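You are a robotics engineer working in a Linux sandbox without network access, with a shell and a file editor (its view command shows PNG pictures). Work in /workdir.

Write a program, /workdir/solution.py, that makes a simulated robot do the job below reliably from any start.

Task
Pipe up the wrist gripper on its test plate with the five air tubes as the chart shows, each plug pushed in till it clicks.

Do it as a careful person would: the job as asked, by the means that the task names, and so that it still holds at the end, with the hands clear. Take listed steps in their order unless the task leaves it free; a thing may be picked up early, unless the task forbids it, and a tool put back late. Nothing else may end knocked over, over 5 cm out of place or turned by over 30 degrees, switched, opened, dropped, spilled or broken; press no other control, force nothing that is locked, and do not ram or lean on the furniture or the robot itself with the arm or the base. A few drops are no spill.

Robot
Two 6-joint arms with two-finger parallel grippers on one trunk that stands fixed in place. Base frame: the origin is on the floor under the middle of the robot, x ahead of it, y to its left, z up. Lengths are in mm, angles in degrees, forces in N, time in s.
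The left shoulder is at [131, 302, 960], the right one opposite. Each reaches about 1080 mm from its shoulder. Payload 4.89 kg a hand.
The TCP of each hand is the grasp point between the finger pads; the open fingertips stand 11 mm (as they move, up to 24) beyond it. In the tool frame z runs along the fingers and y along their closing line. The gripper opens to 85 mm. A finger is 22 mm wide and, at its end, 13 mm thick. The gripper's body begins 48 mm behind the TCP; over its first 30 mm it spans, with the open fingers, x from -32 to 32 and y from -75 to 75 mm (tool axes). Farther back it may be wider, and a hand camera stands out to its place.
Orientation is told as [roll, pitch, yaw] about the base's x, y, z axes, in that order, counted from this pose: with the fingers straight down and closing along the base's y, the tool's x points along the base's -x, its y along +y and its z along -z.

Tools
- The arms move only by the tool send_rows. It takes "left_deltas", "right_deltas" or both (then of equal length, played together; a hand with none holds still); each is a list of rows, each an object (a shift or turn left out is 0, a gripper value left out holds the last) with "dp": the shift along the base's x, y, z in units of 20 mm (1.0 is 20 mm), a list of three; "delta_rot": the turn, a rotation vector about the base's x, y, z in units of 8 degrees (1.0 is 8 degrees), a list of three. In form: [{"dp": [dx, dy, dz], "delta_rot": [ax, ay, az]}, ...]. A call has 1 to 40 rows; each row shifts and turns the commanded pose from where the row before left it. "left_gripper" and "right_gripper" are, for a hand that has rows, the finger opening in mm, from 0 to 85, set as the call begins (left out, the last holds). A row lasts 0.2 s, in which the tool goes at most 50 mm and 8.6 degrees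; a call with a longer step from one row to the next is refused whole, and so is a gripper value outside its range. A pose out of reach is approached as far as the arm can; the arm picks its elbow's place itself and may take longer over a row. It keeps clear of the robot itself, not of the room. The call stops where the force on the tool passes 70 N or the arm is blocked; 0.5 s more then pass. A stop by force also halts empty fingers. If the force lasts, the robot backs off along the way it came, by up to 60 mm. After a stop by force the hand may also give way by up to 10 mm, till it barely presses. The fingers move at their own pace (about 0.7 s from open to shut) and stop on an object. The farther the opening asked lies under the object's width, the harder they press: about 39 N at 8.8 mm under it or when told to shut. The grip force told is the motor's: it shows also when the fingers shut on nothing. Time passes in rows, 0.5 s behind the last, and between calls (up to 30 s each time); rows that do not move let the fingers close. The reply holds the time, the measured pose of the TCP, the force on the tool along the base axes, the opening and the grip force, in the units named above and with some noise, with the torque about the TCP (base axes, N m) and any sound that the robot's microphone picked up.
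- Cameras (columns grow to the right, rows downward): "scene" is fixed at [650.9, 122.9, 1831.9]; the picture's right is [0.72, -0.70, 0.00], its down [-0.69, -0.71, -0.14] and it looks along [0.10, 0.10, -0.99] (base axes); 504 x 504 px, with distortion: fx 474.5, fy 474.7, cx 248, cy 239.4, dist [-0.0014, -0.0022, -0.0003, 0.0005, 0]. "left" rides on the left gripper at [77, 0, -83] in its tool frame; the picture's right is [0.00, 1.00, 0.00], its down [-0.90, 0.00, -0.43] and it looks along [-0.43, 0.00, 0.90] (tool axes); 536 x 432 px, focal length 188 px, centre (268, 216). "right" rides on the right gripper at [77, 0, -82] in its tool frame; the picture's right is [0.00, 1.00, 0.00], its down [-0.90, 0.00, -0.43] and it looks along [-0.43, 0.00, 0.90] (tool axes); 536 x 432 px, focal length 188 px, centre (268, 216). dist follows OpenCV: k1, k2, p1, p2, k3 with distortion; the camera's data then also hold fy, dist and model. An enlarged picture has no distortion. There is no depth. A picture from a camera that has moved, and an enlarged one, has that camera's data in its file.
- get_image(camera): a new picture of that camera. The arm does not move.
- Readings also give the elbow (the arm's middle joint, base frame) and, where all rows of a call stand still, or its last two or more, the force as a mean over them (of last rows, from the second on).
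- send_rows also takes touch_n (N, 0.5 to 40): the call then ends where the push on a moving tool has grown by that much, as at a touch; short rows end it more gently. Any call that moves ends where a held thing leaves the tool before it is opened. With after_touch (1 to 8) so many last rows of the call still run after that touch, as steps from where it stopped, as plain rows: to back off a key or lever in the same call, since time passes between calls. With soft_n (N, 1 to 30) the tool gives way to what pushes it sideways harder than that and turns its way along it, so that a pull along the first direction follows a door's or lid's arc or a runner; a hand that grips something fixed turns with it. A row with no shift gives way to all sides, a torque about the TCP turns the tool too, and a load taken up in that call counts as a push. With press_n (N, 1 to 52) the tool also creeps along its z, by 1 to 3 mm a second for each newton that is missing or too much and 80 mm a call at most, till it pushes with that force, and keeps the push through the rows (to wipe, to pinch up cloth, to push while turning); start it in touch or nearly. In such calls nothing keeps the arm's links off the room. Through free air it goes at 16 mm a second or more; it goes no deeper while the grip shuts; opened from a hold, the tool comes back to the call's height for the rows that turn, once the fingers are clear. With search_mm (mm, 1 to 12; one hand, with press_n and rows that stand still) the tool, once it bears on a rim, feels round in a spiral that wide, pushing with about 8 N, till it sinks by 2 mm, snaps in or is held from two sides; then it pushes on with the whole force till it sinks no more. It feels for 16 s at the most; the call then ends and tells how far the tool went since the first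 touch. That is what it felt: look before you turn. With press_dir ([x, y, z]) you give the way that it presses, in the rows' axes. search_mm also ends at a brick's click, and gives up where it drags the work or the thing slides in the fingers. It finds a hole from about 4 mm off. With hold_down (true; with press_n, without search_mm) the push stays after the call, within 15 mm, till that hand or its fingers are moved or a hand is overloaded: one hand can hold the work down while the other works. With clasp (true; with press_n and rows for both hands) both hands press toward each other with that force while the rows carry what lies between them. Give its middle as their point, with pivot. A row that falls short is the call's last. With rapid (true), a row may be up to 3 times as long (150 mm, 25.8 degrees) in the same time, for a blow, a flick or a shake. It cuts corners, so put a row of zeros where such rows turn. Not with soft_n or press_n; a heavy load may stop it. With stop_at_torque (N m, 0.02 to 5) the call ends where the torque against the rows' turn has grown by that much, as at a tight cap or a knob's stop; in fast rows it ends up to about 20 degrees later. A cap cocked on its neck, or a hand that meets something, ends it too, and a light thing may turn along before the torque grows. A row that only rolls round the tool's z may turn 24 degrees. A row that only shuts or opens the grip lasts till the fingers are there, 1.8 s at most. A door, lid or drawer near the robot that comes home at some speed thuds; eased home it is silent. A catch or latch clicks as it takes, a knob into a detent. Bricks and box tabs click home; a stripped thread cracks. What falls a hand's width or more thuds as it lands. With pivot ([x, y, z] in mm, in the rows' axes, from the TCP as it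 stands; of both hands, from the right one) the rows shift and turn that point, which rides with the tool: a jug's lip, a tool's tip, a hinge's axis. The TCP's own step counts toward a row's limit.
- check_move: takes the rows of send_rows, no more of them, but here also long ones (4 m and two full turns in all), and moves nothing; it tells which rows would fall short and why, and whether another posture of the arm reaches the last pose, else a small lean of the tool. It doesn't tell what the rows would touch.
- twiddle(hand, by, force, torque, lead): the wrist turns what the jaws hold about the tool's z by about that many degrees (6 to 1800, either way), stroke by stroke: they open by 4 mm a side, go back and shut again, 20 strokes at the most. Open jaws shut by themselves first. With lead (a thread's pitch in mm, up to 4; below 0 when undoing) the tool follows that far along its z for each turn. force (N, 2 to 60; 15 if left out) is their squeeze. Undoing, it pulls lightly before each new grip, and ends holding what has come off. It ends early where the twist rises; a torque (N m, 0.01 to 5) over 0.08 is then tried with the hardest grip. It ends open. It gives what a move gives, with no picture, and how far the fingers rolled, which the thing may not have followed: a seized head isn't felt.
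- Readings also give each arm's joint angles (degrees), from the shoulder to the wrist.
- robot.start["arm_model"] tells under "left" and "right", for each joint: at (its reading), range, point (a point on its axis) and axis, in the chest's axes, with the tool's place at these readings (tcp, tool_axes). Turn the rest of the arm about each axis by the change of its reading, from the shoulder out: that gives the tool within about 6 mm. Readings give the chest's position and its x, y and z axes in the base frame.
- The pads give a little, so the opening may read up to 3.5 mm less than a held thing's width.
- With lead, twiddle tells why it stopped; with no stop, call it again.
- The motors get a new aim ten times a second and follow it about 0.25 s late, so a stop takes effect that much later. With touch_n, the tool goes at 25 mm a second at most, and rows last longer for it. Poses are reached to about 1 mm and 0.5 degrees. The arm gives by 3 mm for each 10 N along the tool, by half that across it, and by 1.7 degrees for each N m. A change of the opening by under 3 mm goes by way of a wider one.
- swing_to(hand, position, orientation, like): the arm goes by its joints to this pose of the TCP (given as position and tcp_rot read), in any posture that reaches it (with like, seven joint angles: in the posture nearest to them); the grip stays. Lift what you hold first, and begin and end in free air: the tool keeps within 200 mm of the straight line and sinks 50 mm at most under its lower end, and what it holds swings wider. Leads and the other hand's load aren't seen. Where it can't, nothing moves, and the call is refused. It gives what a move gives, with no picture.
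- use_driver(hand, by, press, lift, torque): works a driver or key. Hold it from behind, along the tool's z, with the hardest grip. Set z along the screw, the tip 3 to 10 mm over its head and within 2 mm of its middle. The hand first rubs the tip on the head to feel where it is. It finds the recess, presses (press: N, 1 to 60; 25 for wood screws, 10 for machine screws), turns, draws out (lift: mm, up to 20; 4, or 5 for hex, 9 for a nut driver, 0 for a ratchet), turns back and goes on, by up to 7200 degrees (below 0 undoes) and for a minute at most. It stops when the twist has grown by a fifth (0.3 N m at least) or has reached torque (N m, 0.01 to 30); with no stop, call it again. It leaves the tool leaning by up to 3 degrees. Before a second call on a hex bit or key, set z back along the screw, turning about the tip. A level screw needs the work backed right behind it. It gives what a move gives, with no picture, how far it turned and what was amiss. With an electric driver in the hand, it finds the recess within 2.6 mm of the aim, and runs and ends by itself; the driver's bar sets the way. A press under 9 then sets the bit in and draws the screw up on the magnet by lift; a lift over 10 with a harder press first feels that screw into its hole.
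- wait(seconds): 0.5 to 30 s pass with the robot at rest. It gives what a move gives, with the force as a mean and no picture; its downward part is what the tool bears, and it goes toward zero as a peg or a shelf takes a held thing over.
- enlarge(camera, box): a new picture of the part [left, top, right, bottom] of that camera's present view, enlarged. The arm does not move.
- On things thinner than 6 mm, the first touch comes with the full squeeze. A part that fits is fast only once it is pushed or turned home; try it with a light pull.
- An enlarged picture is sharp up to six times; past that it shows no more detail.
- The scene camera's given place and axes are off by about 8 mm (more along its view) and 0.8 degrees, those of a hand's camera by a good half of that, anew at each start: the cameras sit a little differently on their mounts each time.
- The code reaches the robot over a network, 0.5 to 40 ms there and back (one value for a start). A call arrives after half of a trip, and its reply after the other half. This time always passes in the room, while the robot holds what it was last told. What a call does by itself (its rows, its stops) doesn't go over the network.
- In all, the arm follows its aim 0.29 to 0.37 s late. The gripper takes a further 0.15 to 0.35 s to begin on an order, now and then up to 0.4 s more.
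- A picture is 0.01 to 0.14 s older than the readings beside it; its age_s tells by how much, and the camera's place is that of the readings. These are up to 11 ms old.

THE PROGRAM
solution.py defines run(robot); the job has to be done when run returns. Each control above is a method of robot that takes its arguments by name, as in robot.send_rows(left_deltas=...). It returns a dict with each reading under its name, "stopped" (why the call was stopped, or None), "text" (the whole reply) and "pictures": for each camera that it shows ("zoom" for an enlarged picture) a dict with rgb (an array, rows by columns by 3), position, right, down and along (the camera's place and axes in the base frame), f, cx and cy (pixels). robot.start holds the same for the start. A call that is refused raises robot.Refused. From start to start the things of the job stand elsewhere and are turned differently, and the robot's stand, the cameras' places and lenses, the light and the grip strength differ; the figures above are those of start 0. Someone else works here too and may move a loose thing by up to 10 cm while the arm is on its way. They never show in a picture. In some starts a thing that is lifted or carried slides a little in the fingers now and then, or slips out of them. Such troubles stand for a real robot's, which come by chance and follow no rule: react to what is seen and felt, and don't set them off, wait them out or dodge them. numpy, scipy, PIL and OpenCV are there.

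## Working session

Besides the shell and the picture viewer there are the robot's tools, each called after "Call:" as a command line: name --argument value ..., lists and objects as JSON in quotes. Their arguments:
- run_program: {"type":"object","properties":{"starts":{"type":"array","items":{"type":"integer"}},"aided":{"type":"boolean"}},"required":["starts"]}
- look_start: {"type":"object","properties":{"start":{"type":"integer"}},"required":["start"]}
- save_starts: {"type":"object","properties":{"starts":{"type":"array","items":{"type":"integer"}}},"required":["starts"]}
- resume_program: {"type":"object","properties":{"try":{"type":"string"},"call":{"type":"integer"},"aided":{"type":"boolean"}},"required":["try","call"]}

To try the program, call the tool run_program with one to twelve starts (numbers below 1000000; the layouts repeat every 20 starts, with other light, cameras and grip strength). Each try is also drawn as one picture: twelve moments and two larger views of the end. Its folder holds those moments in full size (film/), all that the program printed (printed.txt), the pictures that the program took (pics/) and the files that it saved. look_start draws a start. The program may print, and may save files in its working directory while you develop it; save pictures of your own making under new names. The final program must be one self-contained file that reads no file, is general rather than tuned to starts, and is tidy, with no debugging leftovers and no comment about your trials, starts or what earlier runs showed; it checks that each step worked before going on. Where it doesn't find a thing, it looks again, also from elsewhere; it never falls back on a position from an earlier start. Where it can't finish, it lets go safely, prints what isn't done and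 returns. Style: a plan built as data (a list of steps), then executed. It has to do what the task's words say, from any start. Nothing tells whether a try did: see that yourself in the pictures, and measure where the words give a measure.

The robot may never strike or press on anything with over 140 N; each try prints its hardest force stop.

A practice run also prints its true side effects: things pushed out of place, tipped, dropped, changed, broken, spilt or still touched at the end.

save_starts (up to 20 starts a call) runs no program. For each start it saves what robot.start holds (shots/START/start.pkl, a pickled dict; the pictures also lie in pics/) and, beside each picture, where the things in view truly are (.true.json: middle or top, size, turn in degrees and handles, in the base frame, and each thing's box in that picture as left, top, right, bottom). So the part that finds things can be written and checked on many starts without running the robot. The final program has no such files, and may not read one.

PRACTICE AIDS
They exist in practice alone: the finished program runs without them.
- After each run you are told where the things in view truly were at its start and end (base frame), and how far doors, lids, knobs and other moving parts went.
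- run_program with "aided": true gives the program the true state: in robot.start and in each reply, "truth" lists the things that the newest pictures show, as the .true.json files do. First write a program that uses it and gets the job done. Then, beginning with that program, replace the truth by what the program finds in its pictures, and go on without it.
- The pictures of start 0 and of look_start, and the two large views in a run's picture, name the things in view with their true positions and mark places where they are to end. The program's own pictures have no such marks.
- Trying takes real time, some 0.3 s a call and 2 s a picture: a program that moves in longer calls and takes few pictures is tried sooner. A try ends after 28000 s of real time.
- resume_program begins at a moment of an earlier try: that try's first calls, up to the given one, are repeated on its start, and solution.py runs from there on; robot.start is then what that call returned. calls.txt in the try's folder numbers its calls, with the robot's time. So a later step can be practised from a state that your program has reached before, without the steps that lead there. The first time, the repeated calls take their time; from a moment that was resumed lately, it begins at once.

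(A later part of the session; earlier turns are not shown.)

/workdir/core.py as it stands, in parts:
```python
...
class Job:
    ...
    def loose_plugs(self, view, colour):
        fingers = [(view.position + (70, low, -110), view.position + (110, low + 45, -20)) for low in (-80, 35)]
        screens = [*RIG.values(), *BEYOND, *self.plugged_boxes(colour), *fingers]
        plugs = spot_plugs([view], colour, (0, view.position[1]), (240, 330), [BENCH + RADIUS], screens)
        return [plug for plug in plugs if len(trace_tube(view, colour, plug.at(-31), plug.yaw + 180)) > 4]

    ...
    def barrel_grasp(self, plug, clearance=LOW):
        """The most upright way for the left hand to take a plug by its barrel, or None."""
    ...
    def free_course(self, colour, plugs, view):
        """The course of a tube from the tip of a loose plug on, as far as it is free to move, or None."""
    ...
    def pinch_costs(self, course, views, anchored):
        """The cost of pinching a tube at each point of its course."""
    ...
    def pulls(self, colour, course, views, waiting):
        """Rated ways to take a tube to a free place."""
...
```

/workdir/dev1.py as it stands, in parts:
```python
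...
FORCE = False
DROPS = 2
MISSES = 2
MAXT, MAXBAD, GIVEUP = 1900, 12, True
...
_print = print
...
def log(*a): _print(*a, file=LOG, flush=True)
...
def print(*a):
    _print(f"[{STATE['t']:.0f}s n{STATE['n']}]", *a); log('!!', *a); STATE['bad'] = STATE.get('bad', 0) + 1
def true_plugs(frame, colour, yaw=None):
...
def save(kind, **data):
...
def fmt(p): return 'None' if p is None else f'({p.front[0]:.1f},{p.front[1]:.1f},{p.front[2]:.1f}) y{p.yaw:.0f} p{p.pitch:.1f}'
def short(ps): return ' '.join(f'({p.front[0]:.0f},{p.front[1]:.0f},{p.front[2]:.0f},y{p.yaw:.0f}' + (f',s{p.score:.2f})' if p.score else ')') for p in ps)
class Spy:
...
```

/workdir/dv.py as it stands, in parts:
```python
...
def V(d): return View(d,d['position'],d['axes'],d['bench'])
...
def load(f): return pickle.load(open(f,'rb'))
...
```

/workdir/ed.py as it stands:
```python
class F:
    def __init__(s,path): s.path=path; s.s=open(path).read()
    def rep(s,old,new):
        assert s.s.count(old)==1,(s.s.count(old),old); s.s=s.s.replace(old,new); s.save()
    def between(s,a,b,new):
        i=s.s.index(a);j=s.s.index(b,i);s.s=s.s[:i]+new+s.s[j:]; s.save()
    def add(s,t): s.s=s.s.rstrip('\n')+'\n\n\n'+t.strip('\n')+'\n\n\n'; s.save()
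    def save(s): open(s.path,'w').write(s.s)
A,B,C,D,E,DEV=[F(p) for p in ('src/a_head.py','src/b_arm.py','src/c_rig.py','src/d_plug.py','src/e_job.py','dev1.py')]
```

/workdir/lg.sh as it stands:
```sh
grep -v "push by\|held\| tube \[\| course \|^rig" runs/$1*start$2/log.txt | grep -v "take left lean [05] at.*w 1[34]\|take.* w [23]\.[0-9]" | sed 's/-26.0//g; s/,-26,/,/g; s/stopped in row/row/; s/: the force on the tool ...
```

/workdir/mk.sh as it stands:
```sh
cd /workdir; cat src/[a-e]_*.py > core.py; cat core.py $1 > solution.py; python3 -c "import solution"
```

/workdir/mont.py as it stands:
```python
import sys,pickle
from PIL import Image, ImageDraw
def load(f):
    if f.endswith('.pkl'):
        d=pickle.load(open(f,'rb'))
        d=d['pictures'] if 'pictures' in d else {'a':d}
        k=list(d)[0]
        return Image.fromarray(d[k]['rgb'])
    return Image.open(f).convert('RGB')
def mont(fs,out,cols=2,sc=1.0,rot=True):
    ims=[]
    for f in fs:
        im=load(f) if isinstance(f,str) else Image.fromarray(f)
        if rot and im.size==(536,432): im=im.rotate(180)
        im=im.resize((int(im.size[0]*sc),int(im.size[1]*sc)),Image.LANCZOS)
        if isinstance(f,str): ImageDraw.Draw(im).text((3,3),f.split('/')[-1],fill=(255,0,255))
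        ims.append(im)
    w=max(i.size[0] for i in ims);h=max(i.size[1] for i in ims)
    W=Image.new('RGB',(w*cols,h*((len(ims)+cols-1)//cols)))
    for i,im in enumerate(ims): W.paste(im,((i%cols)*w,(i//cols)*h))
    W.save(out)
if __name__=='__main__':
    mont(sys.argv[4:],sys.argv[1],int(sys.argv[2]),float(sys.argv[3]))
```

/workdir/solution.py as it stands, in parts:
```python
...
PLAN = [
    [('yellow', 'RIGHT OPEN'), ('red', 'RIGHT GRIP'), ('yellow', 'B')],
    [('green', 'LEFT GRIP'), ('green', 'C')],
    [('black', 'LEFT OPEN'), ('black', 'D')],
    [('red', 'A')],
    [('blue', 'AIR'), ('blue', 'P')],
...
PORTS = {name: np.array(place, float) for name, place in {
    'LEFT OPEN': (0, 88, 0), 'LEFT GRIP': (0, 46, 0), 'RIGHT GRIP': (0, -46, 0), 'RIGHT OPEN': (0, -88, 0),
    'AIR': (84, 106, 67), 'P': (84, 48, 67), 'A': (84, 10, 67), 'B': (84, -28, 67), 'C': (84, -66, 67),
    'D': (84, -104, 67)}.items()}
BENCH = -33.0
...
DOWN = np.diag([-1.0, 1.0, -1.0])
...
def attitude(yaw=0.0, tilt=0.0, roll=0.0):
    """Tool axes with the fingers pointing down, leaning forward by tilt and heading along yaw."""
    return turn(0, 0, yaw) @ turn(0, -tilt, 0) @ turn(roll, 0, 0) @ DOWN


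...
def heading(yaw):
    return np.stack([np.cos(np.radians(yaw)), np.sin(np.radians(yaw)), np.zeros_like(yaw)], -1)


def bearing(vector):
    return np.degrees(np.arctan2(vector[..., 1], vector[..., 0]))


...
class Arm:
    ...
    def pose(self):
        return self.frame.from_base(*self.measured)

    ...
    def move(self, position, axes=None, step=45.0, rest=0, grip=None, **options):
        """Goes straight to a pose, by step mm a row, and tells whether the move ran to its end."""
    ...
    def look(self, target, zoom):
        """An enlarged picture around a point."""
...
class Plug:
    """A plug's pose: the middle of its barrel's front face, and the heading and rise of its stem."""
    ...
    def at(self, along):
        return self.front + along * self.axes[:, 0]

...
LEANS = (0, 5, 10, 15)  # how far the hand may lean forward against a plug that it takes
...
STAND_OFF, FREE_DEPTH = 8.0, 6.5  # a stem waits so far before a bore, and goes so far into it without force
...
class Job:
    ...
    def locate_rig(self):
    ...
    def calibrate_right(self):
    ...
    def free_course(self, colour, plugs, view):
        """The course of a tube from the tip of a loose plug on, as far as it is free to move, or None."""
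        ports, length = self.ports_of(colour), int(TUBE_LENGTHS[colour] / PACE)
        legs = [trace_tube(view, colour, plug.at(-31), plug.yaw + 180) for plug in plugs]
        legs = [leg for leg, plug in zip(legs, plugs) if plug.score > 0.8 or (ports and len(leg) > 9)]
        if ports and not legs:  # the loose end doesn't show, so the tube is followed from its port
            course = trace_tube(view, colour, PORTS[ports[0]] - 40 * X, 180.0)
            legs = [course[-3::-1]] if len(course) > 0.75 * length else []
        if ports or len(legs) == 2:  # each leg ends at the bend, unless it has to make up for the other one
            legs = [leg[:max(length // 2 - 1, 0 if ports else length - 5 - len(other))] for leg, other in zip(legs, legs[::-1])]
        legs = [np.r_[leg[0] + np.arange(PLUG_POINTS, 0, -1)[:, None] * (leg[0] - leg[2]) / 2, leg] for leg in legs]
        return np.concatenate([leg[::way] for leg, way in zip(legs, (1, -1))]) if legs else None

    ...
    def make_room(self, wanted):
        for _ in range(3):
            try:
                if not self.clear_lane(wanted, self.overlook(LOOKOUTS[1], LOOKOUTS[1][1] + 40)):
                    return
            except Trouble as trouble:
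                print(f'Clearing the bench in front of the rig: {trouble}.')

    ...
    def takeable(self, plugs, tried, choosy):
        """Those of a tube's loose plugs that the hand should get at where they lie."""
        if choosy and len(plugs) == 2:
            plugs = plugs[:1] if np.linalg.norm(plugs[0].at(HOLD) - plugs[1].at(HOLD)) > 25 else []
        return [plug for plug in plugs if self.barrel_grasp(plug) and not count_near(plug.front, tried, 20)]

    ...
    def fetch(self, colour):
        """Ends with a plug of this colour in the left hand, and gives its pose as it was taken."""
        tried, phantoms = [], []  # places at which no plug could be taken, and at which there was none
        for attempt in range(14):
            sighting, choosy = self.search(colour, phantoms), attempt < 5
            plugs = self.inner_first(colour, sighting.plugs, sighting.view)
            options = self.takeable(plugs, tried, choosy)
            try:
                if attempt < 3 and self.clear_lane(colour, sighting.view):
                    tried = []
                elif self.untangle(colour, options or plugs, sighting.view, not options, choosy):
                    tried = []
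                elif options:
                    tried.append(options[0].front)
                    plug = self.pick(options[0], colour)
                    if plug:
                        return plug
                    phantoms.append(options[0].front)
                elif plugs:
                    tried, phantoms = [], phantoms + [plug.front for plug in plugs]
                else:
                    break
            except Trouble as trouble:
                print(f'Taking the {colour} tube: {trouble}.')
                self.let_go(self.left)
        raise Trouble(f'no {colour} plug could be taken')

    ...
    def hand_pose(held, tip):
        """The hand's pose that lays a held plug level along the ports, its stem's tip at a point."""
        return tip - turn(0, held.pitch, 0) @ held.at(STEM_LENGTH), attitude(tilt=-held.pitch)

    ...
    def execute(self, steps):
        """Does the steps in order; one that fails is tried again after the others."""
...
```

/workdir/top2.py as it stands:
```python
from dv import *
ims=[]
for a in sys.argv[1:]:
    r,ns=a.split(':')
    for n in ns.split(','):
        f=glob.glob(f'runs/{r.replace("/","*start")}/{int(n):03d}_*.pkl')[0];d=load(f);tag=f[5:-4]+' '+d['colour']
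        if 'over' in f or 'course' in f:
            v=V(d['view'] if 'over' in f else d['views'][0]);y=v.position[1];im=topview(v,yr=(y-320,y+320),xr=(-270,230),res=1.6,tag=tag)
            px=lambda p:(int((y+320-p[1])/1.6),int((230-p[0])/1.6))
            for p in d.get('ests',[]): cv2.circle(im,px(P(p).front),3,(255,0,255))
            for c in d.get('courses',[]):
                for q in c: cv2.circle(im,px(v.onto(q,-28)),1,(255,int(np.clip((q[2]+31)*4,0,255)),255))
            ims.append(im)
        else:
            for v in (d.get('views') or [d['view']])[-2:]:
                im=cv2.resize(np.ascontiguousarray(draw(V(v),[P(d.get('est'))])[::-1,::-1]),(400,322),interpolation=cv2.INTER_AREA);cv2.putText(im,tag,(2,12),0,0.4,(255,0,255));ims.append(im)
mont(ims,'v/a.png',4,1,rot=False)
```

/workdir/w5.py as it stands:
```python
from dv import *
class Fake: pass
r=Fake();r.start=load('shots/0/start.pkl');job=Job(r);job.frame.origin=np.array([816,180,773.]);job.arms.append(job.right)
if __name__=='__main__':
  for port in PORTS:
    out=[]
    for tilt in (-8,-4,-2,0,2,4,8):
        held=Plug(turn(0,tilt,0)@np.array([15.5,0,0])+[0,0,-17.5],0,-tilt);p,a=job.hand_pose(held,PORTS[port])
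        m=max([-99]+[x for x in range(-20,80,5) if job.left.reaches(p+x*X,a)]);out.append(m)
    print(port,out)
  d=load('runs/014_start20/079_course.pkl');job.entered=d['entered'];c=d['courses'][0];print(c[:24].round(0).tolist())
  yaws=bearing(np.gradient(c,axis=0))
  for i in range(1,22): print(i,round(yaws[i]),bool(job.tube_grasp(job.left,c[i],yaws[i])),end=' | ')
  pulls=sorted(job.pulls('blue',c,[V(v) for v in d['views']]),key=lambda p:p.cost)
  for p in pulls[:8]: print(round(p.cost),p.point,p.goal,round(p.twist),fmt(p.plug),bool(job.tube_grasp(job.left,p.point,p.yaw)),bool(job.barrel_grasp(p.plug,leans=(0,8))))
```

View /workdir/v/a.png

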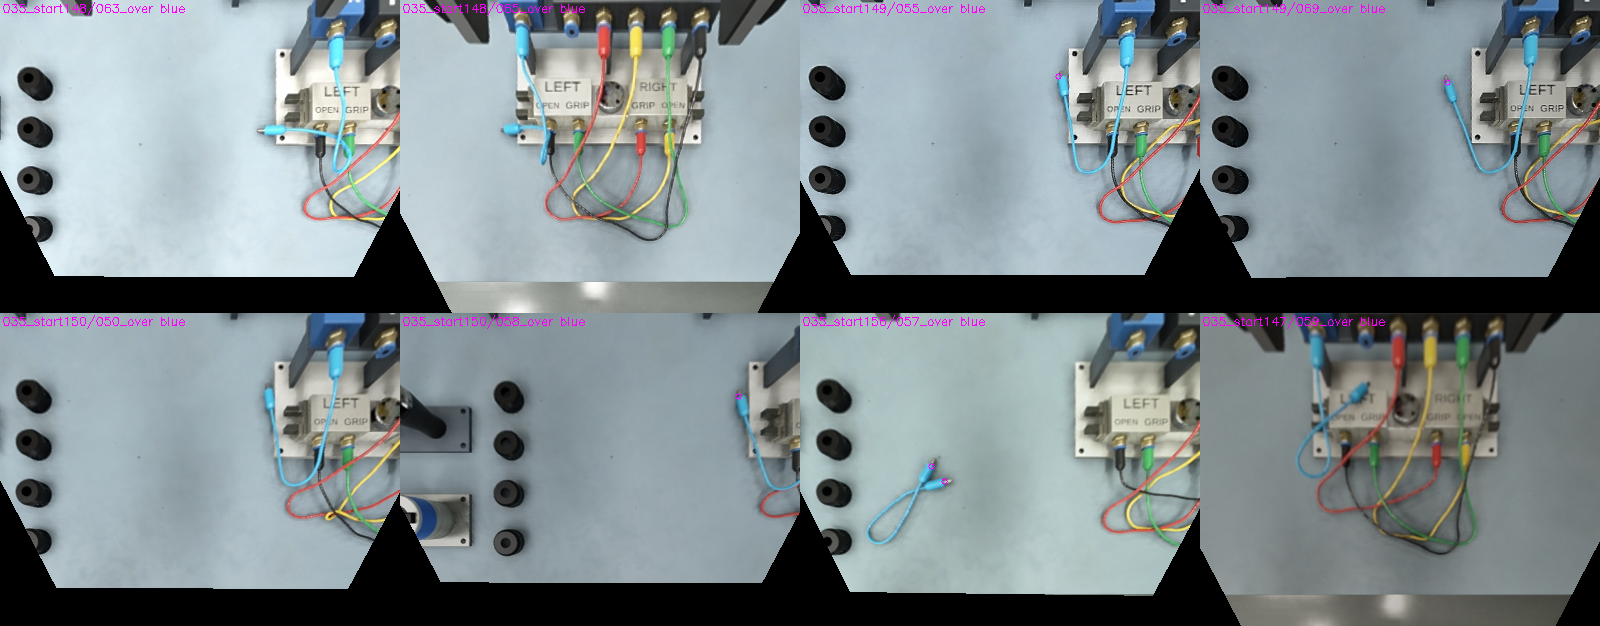

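```bash
cd /workdir && python3 top2.py 035/149:56,64,65,67,68,70 035/150:53,60,61,67 035/156:58 035/147:68
```

```text
(no output)
```

View /workdir/v/a.png

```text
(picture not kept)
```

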